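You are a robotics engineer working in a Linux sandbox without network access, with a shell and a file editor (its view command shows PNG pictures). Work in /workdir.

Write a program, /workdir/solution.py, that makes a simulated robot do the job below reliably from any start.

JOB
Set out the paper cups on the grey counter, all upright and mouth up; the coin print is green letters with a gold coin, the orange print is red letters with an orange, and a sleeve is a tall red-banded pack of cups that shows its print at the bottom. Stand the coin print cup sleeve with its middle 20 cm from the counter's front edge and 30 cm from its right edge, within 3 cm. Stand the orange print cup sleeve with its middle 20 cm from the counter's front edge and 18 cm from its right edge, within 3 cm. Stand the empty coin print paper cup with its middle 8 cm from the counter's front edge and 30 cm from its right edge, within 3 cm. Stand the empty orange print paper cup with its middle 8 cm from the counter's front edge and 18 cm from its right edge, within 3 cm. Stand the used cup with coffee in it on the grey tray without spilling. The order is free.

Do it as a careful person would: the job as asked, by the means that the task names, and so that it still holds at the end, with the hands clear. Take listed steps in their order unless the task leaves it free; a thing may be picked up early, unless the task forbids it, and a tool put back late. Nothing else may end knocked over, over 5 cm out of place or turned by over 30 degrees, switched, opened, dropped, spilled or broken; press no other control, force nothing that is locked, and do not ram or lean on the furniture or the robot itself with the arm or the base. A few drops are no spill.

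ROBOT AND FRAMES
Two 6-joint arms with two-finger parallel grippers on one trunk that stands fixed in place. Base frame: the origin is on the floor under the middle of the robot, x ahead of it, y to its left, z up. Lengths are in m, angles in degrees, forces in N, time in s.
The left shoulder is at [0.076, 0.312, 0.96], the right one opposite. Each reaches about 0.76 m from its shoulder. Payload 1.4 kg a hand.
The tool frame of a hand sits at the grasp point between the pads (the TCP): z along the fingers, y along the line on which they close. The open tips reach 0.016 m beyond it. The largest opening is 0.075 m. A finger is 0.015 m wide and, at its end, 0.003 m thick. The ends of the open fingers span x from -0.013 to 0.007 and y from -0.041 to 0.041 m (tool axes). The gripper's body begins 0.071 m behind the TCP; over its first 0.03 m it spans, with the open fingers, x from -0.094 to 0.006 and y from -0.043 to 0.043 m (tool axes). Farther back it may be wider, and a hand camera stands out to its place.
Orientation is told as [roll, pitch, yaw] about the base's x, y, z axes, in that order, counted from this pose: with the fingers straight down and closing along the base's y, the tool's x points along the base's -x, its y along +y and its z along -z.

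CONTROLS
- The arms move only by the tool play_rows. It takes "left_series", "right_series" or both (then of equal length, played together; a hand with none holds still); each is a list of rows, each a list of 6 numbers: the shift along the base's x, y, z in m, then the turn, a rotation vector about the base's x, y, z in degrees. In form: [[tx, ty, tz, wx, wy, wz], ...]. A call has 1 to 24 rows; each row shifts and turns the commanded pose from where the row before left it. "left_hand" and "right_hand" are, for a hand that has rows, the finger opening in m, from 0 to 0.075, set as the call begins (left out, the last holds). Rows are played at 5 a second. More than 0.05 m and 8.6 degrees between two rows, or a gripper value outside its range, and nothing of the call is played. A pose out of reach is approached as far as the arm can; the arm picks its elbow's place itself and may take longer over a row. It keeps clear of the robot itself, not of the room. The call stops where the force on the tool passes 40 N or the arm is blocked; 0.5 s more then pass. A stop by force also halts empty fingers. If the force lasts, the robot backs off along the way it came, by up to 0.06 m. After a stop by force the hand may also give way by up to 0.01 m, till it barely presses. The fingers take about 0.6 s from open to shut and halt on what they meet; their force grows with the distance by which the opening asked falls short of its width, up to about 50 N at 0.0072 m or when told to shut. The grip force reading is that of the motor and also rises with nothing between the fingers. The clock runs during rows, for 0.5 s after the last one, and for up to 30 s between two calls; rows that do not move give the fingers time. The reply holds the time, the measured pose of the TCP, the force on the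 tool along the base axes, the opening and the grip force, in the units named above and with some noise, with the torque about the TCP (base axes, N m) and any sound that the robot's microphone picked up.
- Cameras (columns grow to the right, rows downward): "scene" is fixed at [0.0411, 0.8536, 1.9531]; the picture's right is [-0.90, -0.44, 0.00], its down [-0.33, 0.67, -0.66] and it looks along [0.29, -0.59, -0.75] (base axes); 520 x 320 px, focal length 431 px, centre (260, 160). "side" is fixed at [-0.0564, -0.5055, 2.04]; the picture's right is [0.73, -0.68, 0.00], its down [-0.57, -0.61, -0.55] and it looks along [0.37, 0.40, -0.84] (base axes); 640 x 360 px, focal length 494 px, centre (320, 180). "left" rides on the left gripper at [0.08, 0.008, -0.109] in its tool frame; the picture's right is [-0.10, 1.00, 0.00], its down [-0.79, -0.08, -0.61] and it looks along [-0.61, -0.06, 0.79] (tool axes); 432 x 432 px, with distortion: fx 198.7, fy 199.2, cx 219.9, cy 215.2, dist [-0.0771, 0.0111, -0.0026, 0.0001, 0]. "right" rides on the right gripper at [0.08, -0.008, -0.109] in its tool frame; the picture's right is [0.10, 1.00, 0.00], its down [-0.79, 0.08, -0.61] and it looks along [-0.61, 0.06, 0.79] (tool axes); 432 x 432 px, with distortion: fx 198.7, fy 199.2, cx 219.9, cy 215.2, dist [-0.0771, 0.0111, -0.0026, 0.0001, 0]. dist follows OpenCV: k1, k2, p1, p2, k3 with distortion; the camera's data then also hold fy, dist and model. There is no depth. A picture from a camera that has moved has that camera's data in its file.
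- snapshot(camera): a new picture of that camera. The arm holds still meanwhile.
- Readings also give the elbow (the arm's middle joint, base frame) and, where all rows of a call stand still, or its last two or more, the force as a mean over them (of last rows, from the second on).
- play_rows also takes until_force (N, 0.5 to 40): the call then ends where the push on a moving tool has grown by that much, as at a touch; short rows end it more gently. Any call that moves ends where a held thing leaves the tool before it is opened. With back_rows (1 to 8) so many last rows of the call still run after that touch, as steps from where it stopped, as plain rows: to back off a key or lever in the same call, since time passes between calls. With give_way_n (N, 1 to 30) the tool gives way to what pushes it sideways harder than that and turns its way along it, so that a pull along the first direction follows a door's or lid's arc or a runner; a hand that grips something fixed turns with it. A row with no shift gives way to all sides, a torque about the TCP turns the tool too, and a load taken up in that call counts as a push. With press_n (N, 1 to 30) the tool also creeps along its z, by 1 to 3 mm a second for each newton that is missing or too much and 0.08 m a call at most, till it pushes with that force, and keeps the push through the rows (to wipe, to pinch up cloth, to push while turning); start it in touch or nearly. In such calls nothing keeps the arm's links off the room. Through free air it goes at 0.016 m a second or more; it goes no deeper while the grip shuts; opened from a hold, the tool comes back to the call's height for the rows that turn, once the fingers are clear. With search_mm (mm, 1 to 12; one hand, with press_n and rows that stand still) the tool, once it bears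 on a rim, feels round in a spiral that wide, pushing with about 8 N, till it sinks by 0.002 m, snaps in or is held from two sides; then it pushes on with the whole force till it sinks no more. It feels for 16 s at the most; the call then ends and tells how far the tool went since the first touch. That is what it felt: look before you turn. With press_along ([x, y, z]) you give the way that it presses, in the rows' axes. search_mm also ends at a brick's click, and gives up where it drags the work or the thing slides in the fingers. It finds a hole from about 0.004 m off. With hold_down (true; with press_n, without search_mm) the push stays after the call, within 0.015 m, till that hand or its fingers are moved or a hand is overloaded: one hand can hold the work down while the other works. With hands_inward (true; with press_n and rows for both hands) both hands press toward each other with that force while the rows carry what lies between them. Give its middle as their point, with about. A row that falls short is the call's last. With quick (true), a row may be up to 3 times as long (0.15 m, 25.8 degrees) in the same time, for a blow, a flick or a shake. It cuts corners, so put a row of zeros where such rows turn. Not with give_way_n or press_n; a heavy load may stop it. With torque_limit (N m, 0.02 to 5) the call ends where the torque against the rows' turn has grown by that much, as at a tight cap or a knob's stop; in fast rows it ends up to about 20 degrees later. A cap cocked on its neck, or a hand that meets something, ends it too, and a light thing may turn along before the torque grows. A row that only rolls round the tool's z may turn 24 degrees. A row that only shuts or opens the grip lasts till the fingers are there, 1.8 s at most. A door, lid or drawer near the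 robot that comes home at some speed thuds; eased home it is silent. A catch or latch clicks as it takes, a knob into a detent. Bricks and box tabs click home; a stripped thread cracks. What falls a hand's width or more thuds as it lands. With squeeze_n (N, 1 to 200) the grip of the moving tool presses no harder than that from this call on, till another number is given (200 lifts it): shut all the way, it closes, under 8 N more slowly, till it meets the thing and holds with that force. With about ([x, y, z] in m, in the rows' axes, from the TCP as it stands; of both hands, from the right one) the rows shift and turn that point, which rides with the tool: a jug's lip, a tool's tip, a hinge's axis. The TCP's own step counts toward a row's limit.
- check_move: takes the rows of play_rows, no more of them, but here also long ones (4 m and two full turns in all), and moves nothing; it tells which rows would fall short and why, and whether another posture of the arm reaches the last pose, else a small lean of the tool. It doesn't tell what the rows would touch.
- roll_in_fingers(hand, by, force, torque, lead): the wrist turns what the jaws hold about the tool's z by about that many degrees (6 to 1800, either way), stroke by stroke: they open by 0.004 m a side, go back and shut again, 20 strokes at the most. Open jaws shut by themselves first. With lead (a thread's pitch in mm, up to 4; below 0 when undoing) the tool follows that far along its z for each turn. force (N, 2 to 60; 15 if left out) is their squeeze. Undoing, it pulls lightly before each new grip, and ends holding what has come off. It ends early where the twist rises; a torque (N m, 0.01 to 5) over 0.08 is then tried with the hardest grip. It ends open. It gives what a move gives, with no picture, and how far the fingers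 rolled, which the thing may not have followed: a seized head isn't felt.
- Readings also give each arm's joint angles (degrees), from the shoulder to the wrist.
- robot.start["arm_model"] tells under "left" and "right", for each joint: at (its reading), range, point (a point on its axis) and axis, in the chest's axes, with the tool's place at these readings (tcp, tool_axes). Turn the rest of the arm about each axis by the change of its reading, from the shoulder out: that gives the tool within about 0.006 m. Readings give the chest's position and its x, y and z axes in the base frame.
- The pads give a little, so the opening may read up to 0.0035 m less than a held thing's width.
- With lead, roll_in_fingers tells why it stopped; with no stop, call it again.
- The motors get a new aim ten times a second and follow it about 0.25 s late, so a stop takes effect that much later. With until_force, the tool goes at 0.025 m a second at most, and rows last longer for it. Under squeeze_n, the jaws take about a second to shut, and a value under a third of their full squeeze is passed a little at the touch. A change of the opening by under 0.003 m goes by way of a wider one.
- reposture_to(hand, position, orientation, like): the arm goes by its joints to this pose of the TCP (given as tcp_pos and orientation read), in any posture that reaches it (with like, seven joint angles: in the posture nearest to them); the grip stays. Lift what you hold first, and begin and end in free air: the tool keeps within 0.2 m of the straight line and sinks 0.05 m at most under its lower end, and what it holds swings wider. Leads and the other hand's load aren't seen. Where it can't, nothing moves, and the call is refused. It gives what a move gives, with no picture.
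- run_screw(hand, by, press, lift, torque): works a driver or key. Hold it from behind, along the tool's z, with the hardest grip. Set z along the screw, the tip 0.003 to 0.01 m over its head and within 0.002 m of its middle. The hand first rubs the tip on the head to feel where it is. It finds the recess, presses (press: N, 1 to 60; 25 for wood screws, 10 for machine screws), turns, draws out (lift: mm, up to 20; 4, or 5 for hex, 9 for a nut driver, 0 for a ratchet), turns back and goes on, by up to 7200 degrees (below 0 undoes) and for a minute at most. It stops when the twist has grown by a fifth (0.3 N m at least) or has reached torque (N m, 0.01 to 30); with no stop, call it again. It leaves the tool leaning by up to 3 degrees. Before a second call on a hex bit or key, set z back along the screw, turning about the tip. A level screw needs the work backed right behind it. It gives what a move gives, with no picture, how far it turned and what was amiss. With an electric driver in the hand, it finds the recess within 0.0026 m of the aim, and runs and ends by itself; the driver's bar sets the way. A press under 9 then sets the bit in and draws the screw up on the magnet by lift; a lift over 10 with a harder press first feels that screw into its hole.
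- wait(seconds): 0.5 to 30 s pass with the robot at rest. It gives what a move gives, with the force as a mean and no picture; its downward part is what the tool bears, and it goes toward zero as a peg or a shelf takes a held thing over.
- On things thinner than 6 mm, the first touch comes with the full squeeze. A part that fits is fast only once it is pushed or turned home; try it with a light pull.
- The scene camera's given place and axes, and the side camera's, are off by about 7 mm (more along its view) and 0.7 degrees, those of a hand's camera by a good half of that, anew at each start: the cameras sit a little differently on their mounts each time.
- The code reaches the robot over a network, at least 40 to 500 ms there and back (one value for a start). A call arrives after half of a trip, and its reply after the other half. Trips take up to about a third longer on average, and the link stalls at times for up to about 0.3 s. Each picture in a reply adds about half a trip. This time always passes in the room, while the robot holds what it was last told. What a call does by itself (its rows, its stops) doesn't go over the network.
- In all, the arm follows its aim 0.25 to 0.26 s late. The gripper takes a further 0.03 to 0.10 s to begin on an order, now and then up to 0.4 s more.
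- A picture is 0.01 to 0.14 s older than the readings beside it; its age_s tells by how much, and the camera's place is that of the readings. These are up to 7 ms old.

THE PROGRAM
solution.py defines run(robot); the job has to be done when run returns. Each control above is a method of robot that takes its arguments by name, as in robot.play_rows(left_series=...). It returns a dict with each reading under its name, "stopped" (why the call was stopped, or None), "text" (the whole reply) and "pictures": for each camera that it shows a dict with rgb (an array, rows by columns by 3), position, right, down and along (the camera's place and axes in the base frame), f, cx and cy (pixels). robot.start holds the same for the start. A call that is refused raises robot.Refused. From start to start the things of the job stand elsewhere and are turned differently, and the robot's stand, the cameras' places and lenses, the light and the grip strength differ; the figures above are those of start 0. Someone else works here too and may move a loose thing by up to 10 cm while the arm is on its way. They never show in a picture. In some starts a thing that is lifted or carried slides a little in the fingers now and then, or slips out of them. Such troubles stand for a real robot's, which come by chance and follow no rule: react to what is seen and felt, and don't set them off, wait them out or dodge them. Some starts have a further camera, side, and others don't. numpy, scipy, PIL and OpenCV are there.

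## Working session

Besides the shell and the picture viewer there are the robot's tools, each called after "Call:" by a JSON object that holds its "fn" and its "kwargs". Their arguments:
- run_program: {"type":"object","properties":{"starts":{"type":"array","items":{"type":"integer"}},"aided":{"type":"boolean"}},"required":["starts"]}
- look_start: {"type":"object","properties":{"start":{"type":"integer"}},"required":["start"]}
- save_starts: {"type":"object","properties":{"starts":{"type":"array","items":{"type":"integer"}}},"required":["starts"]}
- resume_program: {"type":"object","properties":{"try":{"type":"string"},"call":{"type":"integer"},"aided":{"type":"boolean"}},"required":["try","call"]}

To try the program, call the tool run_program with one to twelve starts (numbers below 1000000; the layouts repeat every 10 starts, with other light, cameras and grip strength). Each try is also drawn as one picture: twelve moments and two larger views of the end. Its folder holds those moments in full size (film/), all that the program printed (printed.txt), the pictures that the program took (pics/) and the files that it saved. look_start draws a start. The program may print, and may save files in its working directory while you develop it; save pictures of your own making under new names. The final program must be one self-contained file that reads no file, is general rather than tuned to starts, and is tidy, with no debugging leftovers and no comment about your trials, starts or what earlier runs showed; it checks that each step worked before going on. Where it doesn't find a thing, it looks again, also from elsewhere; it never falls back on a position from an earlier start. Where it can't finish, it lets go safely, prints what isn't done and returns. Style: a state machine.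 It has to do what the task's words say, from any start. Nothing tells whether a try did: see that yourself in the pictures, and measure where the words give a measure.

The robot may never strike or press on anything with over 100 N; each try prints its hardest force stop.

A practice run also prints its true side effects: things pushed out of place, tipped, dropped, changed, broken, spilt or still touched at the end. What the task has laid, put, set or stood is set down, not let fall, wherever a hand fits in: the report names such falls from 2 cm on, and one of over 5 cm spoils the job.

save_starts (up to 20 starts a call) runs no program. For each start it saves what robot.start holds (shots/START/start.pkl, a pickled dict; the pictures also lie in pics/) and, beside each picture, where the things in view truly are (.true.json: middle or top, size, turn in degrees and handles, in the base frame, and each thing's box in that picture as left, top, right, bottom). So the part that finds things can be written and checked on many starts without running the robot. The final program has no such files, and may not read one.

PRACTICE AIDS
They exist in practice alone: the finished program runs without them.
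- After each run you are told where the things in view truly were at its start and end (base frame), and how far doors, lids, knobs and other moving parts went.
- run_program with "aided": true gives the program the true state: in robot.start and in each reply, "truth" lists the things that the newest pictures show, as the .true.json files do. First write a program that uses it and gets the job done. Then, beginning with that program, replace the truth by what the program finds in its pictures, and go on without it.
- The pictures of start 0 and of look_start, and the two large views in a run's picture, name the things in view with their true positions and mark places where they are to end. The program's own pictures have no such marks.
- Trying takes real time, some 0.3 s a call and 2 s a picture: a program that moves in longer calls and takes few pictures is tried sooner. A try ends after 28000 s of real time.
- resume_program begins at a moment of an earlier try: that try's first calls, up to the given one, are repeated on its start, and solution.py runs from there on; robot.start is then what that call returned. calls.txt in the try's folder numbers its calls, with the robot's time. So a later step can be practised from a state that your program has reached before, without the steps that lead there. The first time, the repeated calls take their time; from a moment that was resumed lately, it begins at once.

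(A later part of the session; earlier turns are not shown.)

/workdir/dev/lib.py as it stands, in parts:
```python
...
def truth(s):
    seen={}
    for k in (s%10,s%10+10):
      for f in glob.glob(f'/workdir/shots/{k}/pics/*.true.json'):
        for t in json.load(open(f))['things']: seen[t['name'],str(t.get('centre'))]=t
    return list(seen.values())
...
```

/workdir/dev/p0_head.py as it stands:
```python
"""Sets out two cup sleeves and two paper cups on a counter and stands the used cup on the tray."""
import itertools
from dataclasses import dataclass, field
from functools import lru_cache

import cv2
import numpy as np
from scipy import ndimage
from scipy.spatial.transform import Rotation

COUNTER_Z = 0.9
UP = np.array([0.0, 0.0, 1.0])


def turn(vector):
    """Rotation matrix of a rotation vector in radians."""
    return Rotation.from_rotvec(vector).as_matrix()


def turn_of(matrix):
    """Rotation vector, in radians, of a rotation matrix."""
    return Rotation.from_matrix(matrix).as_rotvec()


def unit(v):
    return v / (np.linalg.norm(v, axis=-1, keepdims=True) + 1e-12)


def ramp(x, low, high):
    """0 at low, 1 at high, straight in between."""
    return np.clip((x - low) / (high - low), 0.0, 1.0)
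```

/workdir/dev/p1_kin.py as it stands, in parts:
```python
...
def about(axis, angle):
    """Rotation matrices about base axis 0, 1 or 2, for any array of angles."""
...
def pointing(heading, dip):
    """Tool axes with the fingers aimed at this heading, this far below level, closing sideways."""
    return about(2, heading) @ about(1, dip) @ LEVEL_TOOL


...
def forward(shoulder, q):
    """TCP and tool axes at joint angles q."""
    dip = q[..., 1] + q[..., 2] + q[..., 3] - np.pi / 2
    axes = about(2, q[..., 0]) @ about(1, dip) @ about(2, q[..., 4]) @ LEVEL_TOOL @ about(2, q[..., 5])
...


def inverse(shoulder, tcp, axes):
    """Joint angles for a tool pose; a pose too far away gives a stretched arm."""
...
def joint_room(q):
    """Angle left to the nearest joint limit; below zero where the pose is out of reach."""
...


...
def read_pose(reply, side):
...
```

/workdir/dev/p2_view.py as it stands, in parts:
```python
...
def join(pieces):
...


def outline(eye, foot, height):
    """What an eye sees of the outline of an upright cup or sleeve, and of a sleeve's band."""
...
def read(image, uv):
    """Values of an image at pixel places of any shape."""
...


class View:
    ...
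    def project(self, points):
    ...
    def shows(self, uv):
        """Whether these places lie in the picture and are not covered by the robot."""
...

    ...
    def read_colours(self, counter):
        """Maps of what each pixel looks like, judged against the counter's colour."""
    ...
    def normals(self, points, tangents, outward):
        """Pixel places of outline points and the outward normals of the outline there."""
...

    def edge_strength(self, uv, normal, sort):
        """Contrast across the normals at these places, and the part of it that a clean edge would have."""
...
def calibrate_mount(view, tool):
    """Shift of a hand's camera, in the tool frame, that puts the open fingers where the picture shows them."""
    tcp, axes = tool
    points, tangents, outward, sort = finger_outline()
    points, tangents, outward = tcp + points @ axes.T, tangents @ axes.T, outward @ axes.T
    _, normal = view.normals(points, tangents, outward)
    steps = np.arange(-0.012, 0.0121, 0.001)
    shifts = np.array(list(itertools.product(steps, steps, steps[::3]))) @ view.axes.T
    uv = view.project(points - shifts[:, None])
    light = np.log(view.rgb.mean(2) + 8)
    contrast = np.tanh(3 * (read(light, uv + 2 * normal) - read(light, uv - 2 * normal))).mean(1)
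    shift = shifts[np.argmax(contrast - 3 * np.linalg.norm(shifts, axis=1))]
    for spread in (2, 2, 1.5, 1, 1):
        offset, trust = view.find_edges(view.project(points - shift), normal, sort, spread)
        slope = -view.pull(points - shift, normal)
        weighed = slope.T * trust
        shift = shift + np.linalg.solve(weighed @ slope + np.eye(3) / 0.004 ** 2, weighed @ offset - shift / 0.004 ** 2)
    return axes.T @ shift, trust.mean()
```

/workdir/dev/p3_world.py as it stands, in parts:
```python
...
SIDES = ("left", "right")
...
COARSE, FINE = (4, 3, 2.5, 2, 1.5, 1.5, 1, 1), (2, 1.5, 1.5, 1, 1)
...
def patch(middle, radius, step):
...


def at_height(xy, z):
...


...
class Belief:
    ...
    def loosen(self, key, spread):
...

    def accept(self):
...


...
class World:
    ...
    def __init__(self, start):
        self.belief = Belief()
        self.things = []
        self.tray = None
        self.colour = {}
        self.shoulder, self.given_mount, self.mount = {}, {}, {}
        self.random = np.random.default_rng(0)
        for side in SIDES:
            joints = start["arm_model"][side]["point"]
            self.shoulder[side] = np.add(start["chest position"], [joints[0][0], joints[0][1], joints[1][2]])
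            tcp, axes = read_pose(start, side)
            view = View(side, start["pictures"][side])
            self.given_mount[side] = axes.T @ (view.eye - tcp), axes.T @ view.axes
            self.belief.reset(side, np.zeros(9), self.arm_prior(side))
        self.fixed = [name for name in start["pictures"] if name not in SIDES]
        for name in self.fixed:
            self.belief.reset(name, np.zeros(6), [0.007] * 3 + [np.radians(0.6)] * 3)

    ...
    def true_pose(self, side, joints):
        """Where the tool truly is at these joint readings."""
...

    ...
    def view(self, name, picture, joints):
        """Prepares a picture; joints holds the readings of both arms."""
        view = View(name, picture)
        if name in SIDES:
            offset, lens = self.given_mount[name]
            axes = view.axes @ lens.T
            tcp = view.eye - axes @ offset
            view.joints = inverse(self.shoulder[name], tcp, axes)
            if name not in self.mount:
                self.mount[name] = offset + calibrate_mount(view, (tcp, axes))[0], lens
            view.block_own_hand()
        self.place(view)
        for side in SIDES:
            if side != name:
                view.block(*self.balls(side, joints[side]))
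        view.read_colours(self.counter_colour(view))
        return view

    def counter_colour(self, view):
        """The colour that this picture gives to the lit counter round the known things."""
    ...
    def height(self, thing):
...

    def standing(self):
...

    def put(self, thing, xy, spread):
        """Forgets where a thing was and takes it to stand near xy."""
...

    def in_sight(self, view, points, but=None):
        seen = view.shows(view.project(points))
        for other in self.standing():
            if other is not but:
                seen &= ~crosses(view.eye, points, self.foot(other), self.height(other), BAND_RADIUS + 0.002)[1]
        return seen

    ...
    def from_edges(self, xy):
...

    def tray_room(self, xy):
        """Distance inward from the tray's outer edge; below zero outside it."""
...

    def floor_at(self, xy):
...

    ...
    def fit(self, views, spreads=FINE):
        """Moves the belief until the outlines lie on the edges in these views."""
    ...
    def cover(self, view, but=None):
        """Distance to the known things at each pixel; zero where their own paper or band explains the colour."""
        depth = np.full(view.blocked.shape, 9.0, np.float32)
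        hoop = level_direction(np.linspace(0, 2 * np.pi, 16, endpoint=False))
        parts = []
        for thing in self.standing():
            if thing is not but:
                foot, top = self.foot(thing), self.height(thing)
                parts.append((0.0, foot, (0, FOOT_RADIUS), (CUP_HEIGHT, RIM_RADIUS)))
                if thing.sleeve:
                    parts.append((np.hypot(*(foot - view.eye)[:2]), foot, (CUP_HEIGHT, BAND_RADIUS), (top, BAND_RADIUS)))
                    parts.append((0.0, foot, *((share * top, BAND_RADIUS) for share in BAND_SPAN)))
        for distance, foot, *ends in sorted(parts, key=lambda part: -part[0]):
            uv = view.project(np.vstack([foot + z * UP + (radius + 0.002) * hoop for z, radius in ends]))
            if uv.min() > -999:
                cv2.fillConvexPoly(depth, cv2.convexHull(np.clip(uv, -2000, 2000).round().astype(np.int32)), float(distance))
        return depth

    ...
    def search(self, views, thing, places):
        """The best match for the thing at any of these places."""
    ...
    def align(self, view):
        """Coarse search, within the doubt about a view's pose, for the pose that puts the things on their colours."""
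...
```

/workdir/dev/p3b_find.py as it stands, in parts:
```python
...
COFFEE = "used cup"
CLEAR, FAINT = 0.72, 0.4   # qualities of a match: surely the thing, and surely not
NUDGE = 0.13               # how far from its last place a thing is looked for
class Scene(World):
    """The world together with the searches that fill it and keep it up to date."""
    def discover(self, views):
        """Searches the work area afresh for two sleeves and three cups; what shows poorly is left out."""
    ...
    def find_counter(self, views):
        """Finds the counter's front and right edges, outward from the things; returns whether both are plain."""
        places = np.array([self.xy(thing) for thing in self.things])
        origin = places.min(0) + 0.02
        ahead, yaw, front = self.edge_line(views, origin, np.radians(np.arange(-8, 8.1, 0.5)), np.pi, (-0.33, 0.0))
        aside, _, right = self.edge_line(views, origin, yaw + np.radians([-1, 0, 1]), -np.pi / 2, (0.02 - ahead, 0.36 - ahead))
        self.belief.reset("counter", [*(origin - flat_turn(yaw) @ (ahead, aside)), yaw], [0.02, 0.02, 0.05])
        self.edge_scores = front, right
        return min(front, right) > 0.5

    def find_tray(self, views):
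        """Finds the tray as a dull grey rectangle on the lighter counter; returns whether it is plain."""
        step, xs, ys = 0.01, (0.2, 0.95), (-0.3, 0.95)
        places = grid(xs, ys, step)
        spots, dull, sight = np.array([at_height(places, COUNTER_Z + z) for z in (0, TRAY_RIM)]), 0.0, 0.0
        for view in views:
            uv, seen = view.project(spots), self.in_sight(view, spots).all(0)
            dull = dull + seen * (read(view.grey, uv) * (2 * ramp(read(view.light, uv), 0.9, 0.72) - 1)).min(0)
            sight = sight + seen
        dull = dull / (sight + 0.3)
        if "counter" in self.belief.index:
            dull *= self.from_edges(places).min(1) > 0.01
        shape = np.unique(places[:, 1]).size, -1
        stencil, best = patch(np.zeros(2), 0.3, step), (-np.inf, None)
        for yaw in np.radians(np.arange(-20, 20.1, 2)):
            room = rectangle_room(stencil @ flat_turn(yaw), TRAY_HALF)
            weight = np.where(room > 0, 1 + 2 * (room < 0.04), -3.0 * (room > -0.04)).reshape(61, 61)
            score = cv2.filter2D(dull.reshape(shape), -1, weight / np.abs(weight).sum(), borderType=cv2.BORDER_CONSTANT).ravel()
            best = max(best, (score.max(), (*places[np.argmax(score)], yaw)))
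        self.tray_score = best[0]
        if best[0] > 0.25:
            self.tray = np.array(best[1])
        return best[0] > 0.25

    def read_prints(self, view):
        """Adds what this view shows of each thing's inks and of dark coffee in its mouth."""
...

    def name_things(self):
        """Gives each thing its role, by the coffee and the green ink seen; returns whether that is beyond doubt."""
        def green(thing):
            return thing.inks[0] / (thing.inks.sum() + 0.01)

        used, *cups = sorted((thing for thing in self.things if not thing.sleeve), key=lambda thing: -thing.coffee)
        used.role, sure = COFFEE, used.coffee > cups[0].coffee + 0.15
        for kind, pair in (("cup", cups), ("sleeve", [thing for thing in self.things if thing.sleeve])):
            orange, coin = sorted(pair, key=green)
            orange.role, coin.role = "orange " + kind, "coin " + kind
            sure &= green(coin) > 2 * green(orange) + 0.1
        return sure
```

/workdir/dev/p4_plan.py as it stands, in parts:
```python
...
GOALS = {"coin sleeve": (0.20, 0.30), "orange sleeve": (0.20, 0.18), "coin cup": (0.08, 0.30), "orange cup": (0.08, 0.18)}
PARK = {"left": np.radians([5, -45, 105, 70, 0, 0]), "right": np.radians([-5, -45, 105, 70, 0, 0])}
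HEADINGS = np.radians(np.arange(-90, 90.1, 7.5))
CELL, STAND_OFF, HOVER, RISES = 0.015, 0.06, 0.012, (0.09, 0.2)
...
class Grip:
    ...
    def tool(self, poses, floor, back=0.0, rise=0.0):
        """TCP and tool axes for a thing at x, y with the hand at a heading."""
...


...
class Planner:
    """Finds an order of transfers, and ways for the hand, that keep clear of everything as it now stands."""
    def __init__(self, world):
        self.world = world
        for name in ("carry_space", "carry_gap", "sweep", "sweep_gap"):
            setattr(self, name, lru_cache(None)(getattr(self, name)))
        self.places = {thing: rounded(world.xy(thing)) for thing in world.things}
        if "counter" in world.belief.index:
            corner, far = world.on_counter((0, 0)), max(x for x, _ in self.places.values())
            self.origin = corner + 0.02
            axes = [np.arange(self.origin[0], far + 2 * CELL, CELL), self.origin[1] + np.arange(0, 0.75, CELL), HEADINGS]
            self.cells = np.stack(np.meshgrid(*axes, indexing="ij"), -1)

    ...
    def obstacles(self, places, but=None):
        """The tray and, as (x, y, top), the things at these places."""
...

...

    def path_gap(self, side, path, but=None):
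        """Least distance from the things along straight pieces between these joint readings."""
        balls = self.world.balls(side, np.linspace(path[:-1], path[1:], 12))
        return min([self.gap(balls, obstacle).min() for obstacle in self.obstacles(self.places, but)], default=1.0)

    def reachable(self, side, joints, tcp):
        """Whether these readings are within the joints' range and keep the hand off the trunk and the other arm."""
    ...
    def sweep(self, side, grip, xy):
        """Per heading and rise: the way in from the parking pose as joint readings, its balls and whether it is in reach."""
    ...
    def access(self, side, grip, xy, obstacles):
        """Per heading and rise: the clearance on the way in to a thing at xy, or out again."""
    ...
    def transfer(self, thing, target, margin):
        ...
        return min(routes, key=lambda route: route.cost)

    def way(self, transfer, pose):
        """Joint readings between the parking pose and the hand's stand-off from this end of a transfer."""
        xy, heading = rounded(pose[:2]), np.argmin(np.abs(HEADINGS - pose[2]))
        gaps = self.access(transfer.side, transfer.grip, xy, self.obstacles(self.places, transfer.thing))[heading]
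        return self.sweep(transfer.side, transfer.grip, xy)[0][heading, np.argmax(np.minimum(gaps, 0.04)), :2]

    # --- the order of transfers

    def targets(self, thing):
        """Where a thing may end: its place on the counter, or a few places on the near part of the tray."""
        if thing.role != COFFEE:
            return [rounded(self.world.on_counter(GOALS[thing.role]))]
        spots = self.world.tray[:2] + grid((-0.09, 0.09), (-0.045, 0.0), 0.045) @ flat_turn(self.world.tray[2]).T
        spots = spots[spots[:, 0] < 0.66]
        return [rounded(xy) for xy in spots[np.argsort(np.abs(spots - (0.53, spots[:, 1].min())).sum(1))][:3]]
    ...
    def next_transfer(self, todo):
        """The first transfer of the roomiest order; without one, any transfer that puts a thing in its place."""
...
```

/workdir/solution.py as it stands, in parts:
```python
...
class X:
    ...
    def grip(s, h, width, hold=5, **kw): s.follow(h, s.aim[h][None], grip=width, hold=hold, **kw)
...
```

```bash
cd /workdir && python3 - <<'E'
p='/workdir/dev/p3_world.py'; s=open(p).read()
s=s.replace('''        self.shoulder, self.given_mount, self.mount = {}, {}, {}
''','''        self.shoulder, self.given_mount, self.mount = {}, {}, {}
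        self.mount_shifts = {side: [] for side in SIDES}
''').replace('''            if name not in self.mount:
                self.mount[name] = offset + calibrate_mount(view, (tcp, axes))[0], lens
''','''            if len(self.mount_shifts[name]) < 3:
                self.mount_shifts[name].append(calibrate_mount(view, (tcp, axes)))
                self.mount[name] = offset + np.median(self.mount_shifts[name], 0), lens
''').replace('''        for other in self.standing():
            if other is not but:
                seen &=''','''        for other in self.things:
            if other is not but:
                seen &=''').replace('''        parts = []
        for thing in self.standing():''','''        parts = []
        for thing in self.things:''')
open(p,'w').write(s)
p='/workdir/dev/p2_view.py'; s=open(p).read()
s=s.replace("    return axes.T @ shift, trust.mean()\n","    return axes.T @ shift\n"); open(p,'w').write(s)
p='/workdir/dev/p3b_find.py'; s=open(p).read()
s=s.replace("        self.edge_scores = front, right\n","").replace("        self.tray_score = best[0]\n","")
s=s[:s.index("    def name_things(self):")]+'''    def name_things(self):
        """Gives each thing its role, by the coffee and the green ink seen; returns whether that is beyond doubt."""
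        def green(thing):
            return thing.inks[0] / (thing.inks.sum() + 0.01)

        used, *cups = sorted((thing for thing in self.things if not thing.sleeve), key=lambda thing: -thing.coffee)
        used.role, sure = COFFEE, used.coffee > cups[0].coffee + 0.15
        for kind, pair in (("cup", cups), ("sleeve", [thing for thing in self.things if thing.sleeve])):
            orange, coin = sorted(pair, key=green)
            orange.role, coin.role = "orange " + kind, "coin " + kind
            sure &= green(coin) > 2 * green(orange) + 0.1
        return sure

    def survey(self, views):
        """Works out the whole layout from these views; returns what could not be made out, or None."""
        for count, view in enumerate(views, 1):
            if count > 1:
                self.align(view)
            self.fit(views[:count], COARSE)
        self.discover(views)
        self.fit(views, COARSE)
        if len(self.things) < 5 or sum(thing.sleeve for thing in self.things) != 2:
            return "two upright sleeves and three upright cups"
        if not self.find_counter(views):
            return "the counter's edges"
        self.fit(views, COARSE)
        if not self.find_tray(views):
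            return "the tray"
        for thing in self.things:
            self.put(thing, self.xy(thing), 0.03)
        self.fit(views)
        for view in views:
            self.read_prints(view)
        return None if self.name_things() else "the prints and the coffee"

    def shift_of(self, views, thing):
        """Checks a thing's place; where it has gone, takes on the new one. Returns how far, inf if it is lost."""
        old = self.xy(thing)
        match = self.match(views, thing, old)
        if match.sight < 0.45:
            return 0.0
        if match.quality < CLEAR:
            other = self.search(views, thing, patch(old, NUDGE, 0.006))
            if other.quality < max(CLEAR, match.quality + 0.2) or other.sight < 0.45:
                return np.inf if match.quality < FAINT else 0.0
            match = other
        shift = np.linalg.norm(match.xy - old)
        if shift < 0.005:
            return 0.0
        self.put(thing, match.xy, 0.01)
        return shift

    def track(self, views):
        """Takes in new views; returns the farthest that a thing has been moved, inf if one is lost."""
        for view in views:
            if view.name in SIDES:
                self.align(view)
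        self.fit(views, COARSE)
        shift = max(self.shift_of(views, thing) for thing in self.standing())
        if shift:
            self.fit(views, COARSE)
        self.belief.accept()
        return shift

    def hold(self, thing, foot):
        """Takes a thing to be in a hand, with its foot at this point."""
        self.put(thing, foot[:2], 0.01)
        thing.floor, thing.held = foot[2], True

    def find_held(self, view, thing):
        """Where the foot of the thing in this view's hand is, and how clearly its outline shows there."""
        foot, tcp, axes = self.foot(thing), *view.tool
        frame = np.array([np.cross(axes[:, 1], UP), axes[:, 1], UP])
        for spans, step in ((((-15, 15), (-5, 5), (-45, 10)), 1.25), (((-2, 2),) * 3, 0.5)):
            points, tangents, outward, sort = outline(view.eye, foot, self.height(thing))
            seen = view.shows(view.project(points))
            normal = view.normals(points[seen], tangents[seen], outward[seen])[1]
            shifts = np.array(list(itertools.product(*(np.arange(low, high + 0.1, step) for low, high in spans)))) @ frame / 1000
            uv = view.project(points[seen] + shifts[:, None])
            score = (view.edge_strength(uv, normal, sort[seen])[1] * view.shows(uv)).sum(1) / max(seen.sum(), 20)
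            foot = foot + shifts[np.argmax(score)]
        return foot, score.max()
'''
open(p,'w').write(s)
E
cat > dev/p5_arms.py <<'E'


# ---------------------------------------------------------------- moving the arms

BACKLASH = np.radians([0.2, 0.5, 0.55, 0.4, 0.2, 0.2])   # by this much friction holds each joint behind its aim
TAKE_UP = np.radians(0.15)
FAST, STEADY, SLOW, CREEP = 0.04, 0.018, 0.01, 0.005     # paces in m a row
TURN_PER_METRE = np.radians(190)
OPEN, SHUT = 0.075, 0.045


class Stopped(Exception):
    """A move was cut short."""


class Arms:
    """Moves the arms along joint paths, leading each joint by what friction and load hold it back."""

    def __init__(self, robot, world):
        self.robot, self.world, self.reply = robot, world, robot.start
        self.aim = self.readings()
        self.lead = {side: np.zeros(6) for side in SIDES}
        self.stray = {side: np.zeros(6) for side in SIDES}   # what each hand's last picture adds to the arm's model

    def joints(self, side):
        return inverse(self.world.shoulder[side], *read_pose(self.reply, side))

    def readings(self):
        return {side: self.joints(side) for side in SIDES}

    def width(self, side):
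        return self.reply[side + "_gripper_width"]

    def pose(self, side):
        tcp, axes = self.world.true_pose(side, self.joints(side))
        return tcp + self.stray[side][:3], turn(self.stray[side][3:]) @ axes

    def joints_for(self, side, tcp, axes):
        return self.world.joints_for(side, tcp - self.stray[side][:3], turn(-self.stray[side][3:]) @ axes)

    def play(self, side, rows, **options):
        for first in range(0, len(rows), 24):
            self.reply = self.robot.play_rows(**{side + "_series": rows[first:first + 24]}, **options)
            if self.reply["stopped"] or "out of reach" in self.reply["text"]:
                self.aim[side] = self.joints(side)
                raise Stopped(self.reply["stopped"] or "out of reach")

    def set_fingers(self, side, width, **options):
        self.play(side, [[0.0] * 6] * 7, **{side + "_hand": width}, **options)

    def follow(self, side, path, pace):
        """Goes through these joint readings, starting and ending softly."""
        corners = np.vstack([self.joints(side), path])
        wanted = np.vstack([*np.linspace(corners[:-1], corners[1:], 25, endpoint=False, axis=1), corners[-1]])
        lag, aims = self.aim[side] - wanted[0], [self.aim[side]]
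        for step, joints in zip(np.diff(wanted, axis=0), wanted[1:]):
            lag = lag + (self.lead[side] + BACKLASH * np.sign(step) - lag) * (1 - np.exp(-np.abs(step) / TAKE_UP))
            aims.append(joints + lag)
        steps = self.rows(side, np.array(aims))
        lengths = np.maximum(np.linalg.norm(steps[:, :3], axis=1), np.radians(np.linalg.norm(steps[:, 3:], axis=1)) / TURN_PER_METRE)
        distance = np.concatenate([[0], np.cumsum(lengths + 1e-9)])
        time = np.linspace(0, 2 * np.pi, int(1.35 * distance[-1] / pace) + 2)
        marks = distance[-1] * (time - 0.4 * np.sin(time)) / (2 * np.pi)
        self.aim[side] = aims[-1]
        self.play(side, self.rows(side, np.transpose([np.interp(marks, distance, aim) for aim in np.transpose(aims)])).tolist())
        self.lead[side] += 0.6 * (wanted[-1] - self.joints(side))

    def rows(self, side, aims):
        tcp, axes = forward(self.world.shoulder[side], aims)
        return np.hstack([np.diff(tcp, axis=0), np.degrees(turn_of(axes[1:] @ axes[:-1].transpose(0, 2, 1)))])

    def line(self, side, tcp, axes, pace, within=np.inf):
        """Goes straight to a true pose, with a few more tries while the TCP misses it by more than `within`."""
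        shares = np.linspace(0, 1, 5)[1:, None]
        for _ in range(4):
            start, turned = self.pose(side)
            poses = start + shares * (tcp - start), turn(shares * turn_of(axes @ turned.T)) @ turned
            self.follow(side, self.joints_for(side, *poses), pace)
            if np.linalg.norm(self.pose(side)[0] - tcp) < within:
                return
E
cat > dev/p6_job.py <<'E'


# ---------------------------------------------------------------- the job

LOOKOUTS = (((0.33, 0.38), (0.36, 0.10)), ((0.42, 0.26), (0.28, 0.18)))   # x and distance from the robot's middle, per round
LOOKOUT_HEIGHT = 1.14
SLEEVE_SQUEEZE, CUP_SQUEEZE = 20, 3    # a single paper cup is soft
IN_PLACE, ON_TRAY, DISTURBED = 0.017, 0.055, 0.012
MOST_TRANSFERS, MOST_SURVEYS = 18, 4


class State(Enum):
    START, SURVEY, PLAN, REACH, APPROACH, GRASP, LIFT, CARRY, SET_DOWN, RELEASE, WITHDRAW, RETREAT, END = range(13)


class Job:
    """The state machine: each state is a method that does one step, checks it and names the next state."""

    def __init__(self, robot):
        self.robot = robot
        self.world = Scene(robot.start)
        self.arms = Arms(robot, self.world)
        self.move = self.planner = None
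        self.load = None            # the held thing's foot in the tool frame
        self.free_lead = None       # the arm's lead before it took the load
        self.transfers = self.surveys = 0
        self.undone = "nothing has been set out"

    def run(self):
        state = State.START
        while state is not State.END:
            try:
                state = getattr(self, state.name.lower())()
            except (Stopped, self.robot.Refused) as trouble:
                print(f"{state.name} was cut short: {trouble}")
                state = self.after_trouble(state)
        print(f"Not done: {self.undone}." if self.undone else "All five things stand in their places.")

    def after_trouble(self, state):
        if state in (State.GRASP, State.LIFT, State.CARRY):
            return State.SET_DOWN
        return {State.REACH: State.RETREAT, State.APPROACH: State.WITHDRAW, State.SET_DOWN: State.RELEASE,
                State.RELEASE: State.WITHDRAW, State.WITHDRAW: State.RETREAT}.get(state, State.END)

    # --- looking

    def picture(self, camera):
        return self.world.view(camera, self.robot.snapshot(camera=camera)["pictures"][camera], self.arms.readings())

    def look(self, *cameras):
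        """Brings the world up to date; returns the views and the farthest that a thing has been moved."""
        if self.load is not None:
            self.world.hold(self.move.thing, self.load_foot())
        views = [self.picture(camera) for camera in cameras]
        shift = self.world.track(views)
        for view in views:
            if view.name in SIDES:
                self.arms.stray[view.name] = view.stray
        return views, shift

    def look_round(self, side, spots):
        """Pictures from one hand at these spots, aimed at the things."""
        views, planner = [], Planner(self.world)
        middle = np.mean([self.world.xy(thing) for thing in self.world.things] or [(0.55, 0.0)], 0)
        for x, y in spots:
            tcp = np.array([x, y if side == "left" else -y, LOOKOUT_HEIGHT])
            heading = np.clip(np.arctan2(*(middle - tcp[:2])[::-1]), -0.9, 0.9)
            for joints in self.world.joints_for(side, tcp, pointing(heading, np.radians([56, 50, 44, 38]))):
                if joint_room(joints) > 0.03 and planner.path_gap(side, np.array([self.arms.joints(side), joints, PARK[side]])) > 0.04:
                    self.arms.follow(side, joints, FAST)
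                    views.append(self.picture(side))
                    break
        self.arms.follow(side, PARK[side], FAST)
        return views

    def miss(self, back, rise=0.0):
        """The hand's pose at this distance before the thing, and how far it is off: ahead, sideways and up."""
        move = self.move
        tcp, axes = move.grip.tool(np.append(self.world.xy(move.thing), move.path[0, 2]), move.thing.floor, back, rise)
        return tcp, axes, (self.arms.pose(move.side)[0] - tcp) @ about(2, move.path[0, 2])

    def load_foot(self):
        tcp, axes = self.arms.pose(self.move.side)
        return tcp + axes @ self.load

    def check_load(self):
        """Looks at the held thing and notes where it sits in the hand; returns whether it is still there."""
        side, thing = self.move.side, self.move.thing
        (view,), _ = self.look(side)
        self.world.hold(thing, self.load_foot())
        foot, clearness = self.world.find_held(view, thing)
        if clearness > 0.5:
            self.load = view.tool[1].T @ (foot - view.tool[0])
        return clearness > 0.5 and self.arms.width(side) > SHUT + 0.006

    def carrying(self, poses, height):
        """TCP and tool axes that have the held thing's foot at these x, y and headings, at this height."""
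        axes = pointing(poses[..., 2], np.radians(self.move.grip.dip))
        return at_height(poses[..., :2], height) - axes @ self.load, axes

    def in_place(self, thing):
        xy = self.world.xy(thing)
        if thing.role == COFFEE:
            return self.world.tray_room(xy) > ON_TRAY
        return np.linalg.norm(self.world.from_edges(xy) - GOALS[thing.role]) < IN_PLACE

    # --- states

    def start(self):
        """Raises both hands and parks them, open, in front of the shoulders."""
        for side in SIDES:
            self.arms.set_fingers(side, OPEN)
            tcp, axes = self.arms.pose(side)
            raised = [self.arms.joints_for(side, tcp + (-0.03, 0, 0.1), axes)] * int(tcp[2] < 1.0)
            self.arms.follow(side, np.array(raised + [PARK[side]]), FAST)
        return State.SURVEY

    def survey(self):
        """Finds everything from the fixed cameras and the hands, going to further lookouts while something is unclear."""
        self.surveys += 1
        views = [self.picture(camera) for camera in self.world.fixed]
        self.world.discover(views[:1])
        for view in views:
            view.read_colours(self.world.counter_colour(view))
        self.world.discover(views[:1])
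        views += [self.picture(side) for side in SIDES]
        for spots in LOOKOUTS:
            for side in SIDES:
                views += self.look_round(side, spots)
            unclear = self.world.survey(views)
            if not unclear:
                self.world.belief.accept()
                return State.PLAN
        self.undone = f"I could not make out {unclear}"
        return State.SURVEY if self.surveys < MOST_SURVEYS else State.END

    def plan(self):
        """Measures where everything stands and picks the next transfer."""
        views, shift = self.look(*self.world.fixed, *SIDES)
        if np.isinf(shift) or not self.world.find_tray(views):
            self.undone = "a thing has gone from its place"
            return State.SURVEY if self.surveys < MOST_SURVEYS else State.END
        todo = [thing for thing in self.world.things if not self.in_place(thing)]
        self.undone = ", ".join(f"the {thing.role} is not in its place" for thing in todo)
        self.transfers += 1
        if not todo or self.transfers > MOST_TRANSFERS:
            return State.END
        self.planner = Planner(self.world)
        self.move = self.planner.next_transfer(todo)
        return State.REACH if self.move else State.END

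    def reach(self):
        """Brings the hand in front of the thing, watching on the way that nothing has been moved."""
        side = self.move.side
        over = self.planner.way(self.move)
        for share in (0.6, 1.0):
            self.arms.follow(side, PARK[side] + share * (over - PARK[side]), FAST)
            if self.look(side, self.world.fixed[0])[1] > DISTURBED:
                return State.RETREAT
        self.arms.line(side, *self.miss(STAND_OFF, HOVER)[:2], STEADY, within=0.008)
        return State.APPROACH

    def approach(self):
        """Steers the open fingers round the thing by the hand's pictures."""
        side, thing = self.move.side, self.move.thing
        for backs in ((0.04,), (0.025, 0.012, 0.0), (0.0,), (0.0,), ()):
            self.world.belief.loosen(thing, (0.004, 0.004, 0))
            (view,), shift = self.look(side)
            if shift > DISTURBED or view.support.get(thing, (0, 0))[1] < 0.5:
                break
            if np.all(np.abs(self.miss(0.0)[2]) < (0.005, 0.004, 0.005)):
                return State.GRASP
            for back in backs:
                self.arms.line(side, *self.miss(back)[:2], CREEP)
        return State.WITHDRAW

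    def grasp(self):
        """Shuts the fingers and checks by the opening that they have the thing."""
        side, thing = self.move.side, self.move.thing
        tcp, axes = self.arms.pose(side)
        self.load, self.free_lead = axes.T @ (self.world.foot(thing) - tcp) * (1, 0, 1), self.arms.lead[side].copy()
        self.arms.set_fingers(side, SHUT, squeeze_n=SLEEVE_SQUEEZE if thing.sleeve else CUP_SQUEEZE)
        return State.LIFT if SHUT + 0.006 < self.arms.width(side) < OPEN - 0.001 else State.RELEASE

    def lift(self):
        """Raises the thing just clear of the counter, or of the tray's rim, and checks that it came along."""
        move = self.move
        pose = np.append(self.load_foot()[:2], move.path[0, 2])
        self.arms.line(move.side, *self.carrying(pose, COUNTER_Z + move.lift), SLOW, within=0.005)
        return State.CARRY if self.check_load() and self.load_foot()[2] > COUNTER_Z + move.lift - 0.012 else State.SET_DOWN

    def carry(self):
        """Carries the thing along its path in short legs, and looks at it where the grip has changed."""
        move, width = self.move, self.arms.width(self.move.side)
        for leg in np.array_split(move.path[1:], max(1, round(len(move.path) / 4))):
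            self.arms.follow(move.side, self.arms.joints_for(move.side, *self.carrying(leg, COUNTER_Z + move.lift)), STEADY)
            if abs(self.arms.width(move.side) - width) > 0.001:
                width = self.arms.width(move.side)
                if not self.check_load():
                    return State.SET_DOWN
        self.check_load()
        self.arms.line(move.side, *self.carrying(move.path[-1], self.world.floor_at(move.path[-1, :2]) + 0.012), SLOW, within=0.006)
        return State.SET_DOWN

    def set_down(self):
        """Lowers the thing where it is until it stands."""
        side, xy = self.move.side, self.load_foot()[:2]
        axes = self.arms.pose(side)[1]
        pose, floor = np.append(xy, np.arctan2(-axes[0, 1], axes[1, 1])), self.world.floor_at(xy)
        for _ in range(3):
            self.arms.line(side, *self.carrying(pose, floor - 0.003), CREEP)
            if self.load_foot()[2] < floor + 0.001:
                break
        return State.RELEASE

    def release(self):
        side, thing = self.move.side, self.move.thing
        self.world.put(thing, self.load_foot()[:2], 0.008)
        thing.held, self.load, self.arms.lead[side] = False, None, self.free_lead
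        self.arms.set_fingers(side, OPEN)
        return State.WITHDRAW

    def withdraw(self):
        """Draws the open fingers straight back from the thing."""
        side = self.move.side
        tcp, axes = self.arms.pose(side)
        ahead = unit(np.cross(axes[:, 1], UP))
        way = STAND_OFF - np.clip((self.world.foot(self.move.thing) - tcp) @ ahead + self.move.grip.lead, 0, STAND_OFF)
        for share, pace in ((0.2, CREEP), (0.45, CREEP), (1.0, SLOW)):
            self.arms.line(side, tcp + share * (HOVER * UP - way * ahead), axes, pace)
        self.look(side)
        return State.RETREAT

    def retreat(self):
        """Parks the hand by the roomiest way."""
        side = self.move.side
        self.arms.follow(side, Planner(self.world).way_out(side, self.arms.joints(side)), FAST)
        return State.PLAN


def run(robot):
    Job(robot).run()
E
python3 - <<'E'
p='/workdir/dev/p0_head.py'; s=open(p).read()
s=s.replace("from functools","from enum import Enum\nfrom functools"); open(p,'w').write(s)
p='/workdir/dev/p4_plan.py'; s=open(p).read()
old=s[s.index("    def way(self, transfer, pose):"):s.index("    # --- the order of transfers")]
new='''    def way(self, transfer):
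        """Joint readings over the stand-off from a transfer's thing, through which the hand comes from its parking pose."""
        xy, heading = self.places[transfer.thing], np.argmin(np.abs(HEADINGS - transfer.path[0, 2]))
        gaps = self.access(transfer.side, transfer.grip, xy, self.obstacles(self.places, transfer.thing))[heading]
        return self.sweep(transfer.side, transfer.grip, xy)[0][heading, np.argmax(np.minimum(gaps, 0.04)), 0]

    def way_out(self, side, joints):
        """The roomiest path of joint readings from here to the parking pose."""
        tcp, axes = self.world.true_pose(side, joints)
        ahead, best = unit(np.cross(axes[:, 1], UP)), (-np.inf, PARK[side])
        for rise, back in itertools.product((RISES[0] - HOVER, RISES[1] - HOVER, 0.02), (0.015, 0.06, 0.0)):
            over = tcp + rise * UP - back * ahead
            path = np.array([self.world.joints_for(side, over, axes), PARK[side]])
            gap = self.path_gap(side, np.vstack([0.8 * joints + 0.2 * path[0], path]))
            if self.reachable(side, path[0], over) and min(gap, 0.04) > best[0]:
                best = min(gap, 0.04), path
        return best[1]

'''
s=s.replace(old,new)
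s=s.replace("    def path_gap(self, side, path, but=None):","    def path_gap(self, side, path):").replace("self.obstacles(self.places, but)], default=1.0)","self.obstacles(self.places)], default=1.0)")
s=s.replace('''        if "counter" in world.belief.index:
            corner, far''','''        if "counter" in world.belief.index and world.things:
            corner, far''')
open(p,'w').write(s)
E
cat > dev/rec.py <<'E'


# ================= DEV ONLY: recorder and log =================
import pickle, time as _time, traceback
np.set_printoptions(precision=3, suppress=True, linewidth=200)
_LOG = open('log.txt', 'w')
def log(*a): print(*a, file=_LOG, flush=True)
def _mm(x): return (np.asarray(x) * 1000).round(1)
class _Rec:
    def __init__(s, robot): s.r = robot; s.start = robot.start; s.Refused = robot.Refused; s.calls = []; s.truth = {}; s.n = 0
    def _do(s, name, kw):
        r = getattr(s.r, name)(**kw); s.calls.append((name, kw, r))
        if r.get('heard') or r.get('stopped'): log('   !! call', len(s.calls), 'heard', r.get('heard'), 'stopped', r.get('stopped'))
        return r
    def play_rows(s, **kw): return s._do('play_rows', kw)
    def snapshot(s, **kw):
        r = s._do('snapshot', kw); s.n += 1
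        for t in r.get('truth', []):
            if 'cup sleeve' in t['name'] or 'paper cup' in t['name']: s.truth.setdefault(s.n, []).append(t)
        return r
    def wait(s, **kw): return s._do('wait', kw)
def _wrap(cls, name, after):
    f = getattr(cls, name)
    def g(self, *a, **k):
        r = f(self, *a, **k); after(self, r, *a, **k); return r
    setattr(cls, name, g)
def _err(w, t):
    T = [x for n in range(_R.n - 3, _R.n + 1) for x in _R.truth.get(n, []) if ('sleeve' in x['name']) == t.sleeve]
    if not T: return ''
    x = min(T[::-1], key=lambda x: round(np.linalg.norm(x['centre'][:2] - w.xy(t)), 2))
    return 'err %s z %.1f tilt %s' % (_mm(w.xy(t) - x['centre'][:2]), 1000 * (x['centre'][2] - x['size'][2] / 2 - 0.9), x.get('tilt'))
def _state(self, r):
    log('== ->', r.name, 't=%.1f' % self.arms.reply['time_s'], 'call', len(_R.calls), 'real %.0f' % (_time.time() - _T0))
    w = self.world
    if r is State.PLAN and self.move is None or r in (State.REACH, State.END):
        for t in w.things: log('     %-14s' % t.role, w.xy(t), w.from_edges(w.xy(t)) if 'counter' in w.belief.index else '', t.inks, '%.2f' % t.coffee, _err(w, t))
        log('     tray', w.tray, 'counter', w.belief['counter'] if 'counter' in w.belief.index else None, [np.degrees(w.belief[h][:6]).round(1) for h in SIDES])
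    if r is State.REACH:
        m = self.move; log('   MOVE', m.thing.role, m.side, 'dip', m.grip.dip, 'head', np.degrees(m.path[[0, -1], 2]), 'to', m.path[-1, :2], 'n', len(m.path), 'cost %.1f' % m.cost)
    if self.move and r in (State.LIFT, State.RELEASE, State.WITHDRAW): log('   width', self.arms.width(self.move.side), self.arms.reply[self.move.side + '_grasp_force'])
for _s in State:
    if _s is not State.END: _wrap(Job, _s.name.lower(), _state)
def _look(self, r, *cams):
    views, shift = r
    for v in views: log('   look #%d' % (_R.n - len(views) + views.index(v) + 1), v.name, 'stray', _mm(v.stray[:3]), np.degrees(v.stray[3:]).round(1), ' '.join('%s:%.2f/%.2f' % (k if isinstance(k, str) else k.role[0] + k.role.split()[-1][0], *x) for k, x in v.support.items()))
    if shift: log('   SHIFT', shift)
    if self.move and len(cams) < 3: log('      target', _err(self.world, self.move.thing), 'miss', _mm(self.miss(0.0)[2]) if self.load is None else '')
_wrap(Job, 'look', _look)
def _line(self, r, side, tcp, axes, pace, within=0):
    a, A = self.pose(side); ahead = unit(np.cross(axes[:, 1], UP))
    log('   line', side[0], 'off', _mm([(a - tcp) @ ahead, (a - tcp) @ axes[:, 1], (a - tcp)[2]]), np.degrees(turn_of(A @ axes.T)).round(1), 'lead', np.degrees(self.lead[side]).round(1), 'w', self.width(side), 'F', self.reply[side + '_wrist_force'])
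_wrap(Arms, 'line', _line)
def _follow(self, r, side, path, pace):
    if pace == STEADY: q = np.atleast_2d(path)[-1]; log('      leg off', _mm(forward(0, self.joints(side))[0] - forward(0, q)[0]), 'w', self.width(side))
_wrap(Arms, 'follow', _follow)
_wrap(Scene, 'find_held', lambda self, r, view, thing: log('   held: moved by', _mm(r[0] - self.foot(thing)), 'foot z %.1f' % (1000 * (r[0][2] - 0.9)), 'clear %.2f' % r[1]))
_wrap(Scene, 'survey', lambda self, r, views: log('   survey', r, len(views), [' '.join('%.2f' % x[1] for x in v.support.values()) for v in views]))
_wrap(Scene, 'discover', lambda self, r, views: log('   discover', [(t.sleeve, self.xy(t)) for t in self.things]))
_wrap(Planner, 'transfer', lambda self, r, thing, target, margin: log('   margin', margin))
_m = Scene.match
def _match(self, views, thing, xy, radius=0.012):
    r = _m(self, views, thing, xy, radius)
    if thing in self.things and np.array_equal(xy, self.xy(thing)) and r.sight >= 0.45 and (r.quality < 0.8 or np.linalg.norm(r.xy - xy) > 0.005): log('      weak/shifted', thing.role, 'q %.2f sight %.2f' % (r.quality, r.sight), _mm(r.xy - xy))
    return r
Scene.match = _match
def run(robot):
    global _R, _T0
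    _R = _Rec(robot); _T0 = _time.time()
    try: Job(_R).run()
    except Exception: log(traceback.format_exc()); print(traceback.format_exc()[-600:])
    finally:
        if not getattr(robot, 'replay', 0): pickle.dump((robot.start, _R.calls), open('rec.pkl', 'wb'))
E
cat > dev/b.sh <<'E'
#!/bin/bash
# b.sh [final]  -> builds solution.py (with the dev recorder unless 'final')
cd /workdir/dev && cat p0_head.py p1_kin.py p2_view.py p3_world.py p3b_find.py p4_plan.py p5_arms.py p6_job.py > ../solution.py
[ "$1" = final ] || cat rec.py >> ../solution.py
python3 -m py_compile ../solution.py && wc -l ../solution.py
E
chmod +x dev/b.sh; dev/b.sh
```

```text
1538 ../solution.py
```

Call:
{"fn": "run_program", "kwargs": {"starts": [0], "aided": true}}

```text
start 0: the program ran to its end; ended at 819 s after 583 calls; force stops 0; side effects: none; picture: runs/011_start0/film.png
truly, at the start (base frame, m): orange print paper cup middle [0.53, 0.036, 0.939], turned -141.0 degrees; tray top [0.544, 0.326, 0.904], turned 177.0 degrees; orange print paper cup middle [0.63, -0.131, 0.939], turned 176.0 degrees; service counter top [0.48, 0.44, 0.9], turned -90.0 degrees; coin print paper cup middle [0.394, 0.054, 0.939], turned 0.0 degrees; coin print cup sleeve middle [0.658, -0.005, 1.002], turned -82.0 degrees; orange print cup sleeve middle [0.597, -0.25, 1.005], turned -107.0 degrees; sorting tray middle [0.544, 0.326, 0.911], turned 177.0 degrees; microfibre cloth middle [0.51, 0.669, 0.903], its own corners [[0.345, 0.839, 0.903], [0.343, 0.515, 0.904], [0.666, 0.507, 0.903], [0.668, 0.829, 0.905]], 100% lying open; right stock cupboard door middle [0.394, -0.084, 0.51], turned to 0.0 degrees (shut 0.0, open 108.0); ink pad middle [0.76, -0.254, 0.908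], turned -90.0 degrees
truly, at the end (base frame, m): orange print paper cup middle [0.53, 0.036, 0.939], turned -141.0 degrees; tray top [0.544, 0.326, 0.904], turned 177.0 degrees; orange print paper cup middle [0.411, -0.129, 0.939], turned -179.0 degrees; service counter top [0.48, 0.44, 0.9], turned -90.0 degrees; coin print paper cup middle [0.394, 0.054, 0.939], turned 0.0 degrees; coin print cup sleeve middle [0.658, -0.005, 1.002], turned -82.0 degrees; orange print cup sleeve middle [0.553, -0.147, 1.005], turned -91.0 degrees; sorting tray middle [0.544, 0.326, 0.911], turned 177.0 degrees
truly, parts that move: right stock cupboard door turns from 0 (shut) to 108 (open) degrees: 0 at the start, 0 to 0 on the way, 0 at the end
Not done: the coin sleeve is not in its place, the coin cup is not in its place, the orange cup is not in its place, the used cup is not in its place.
```

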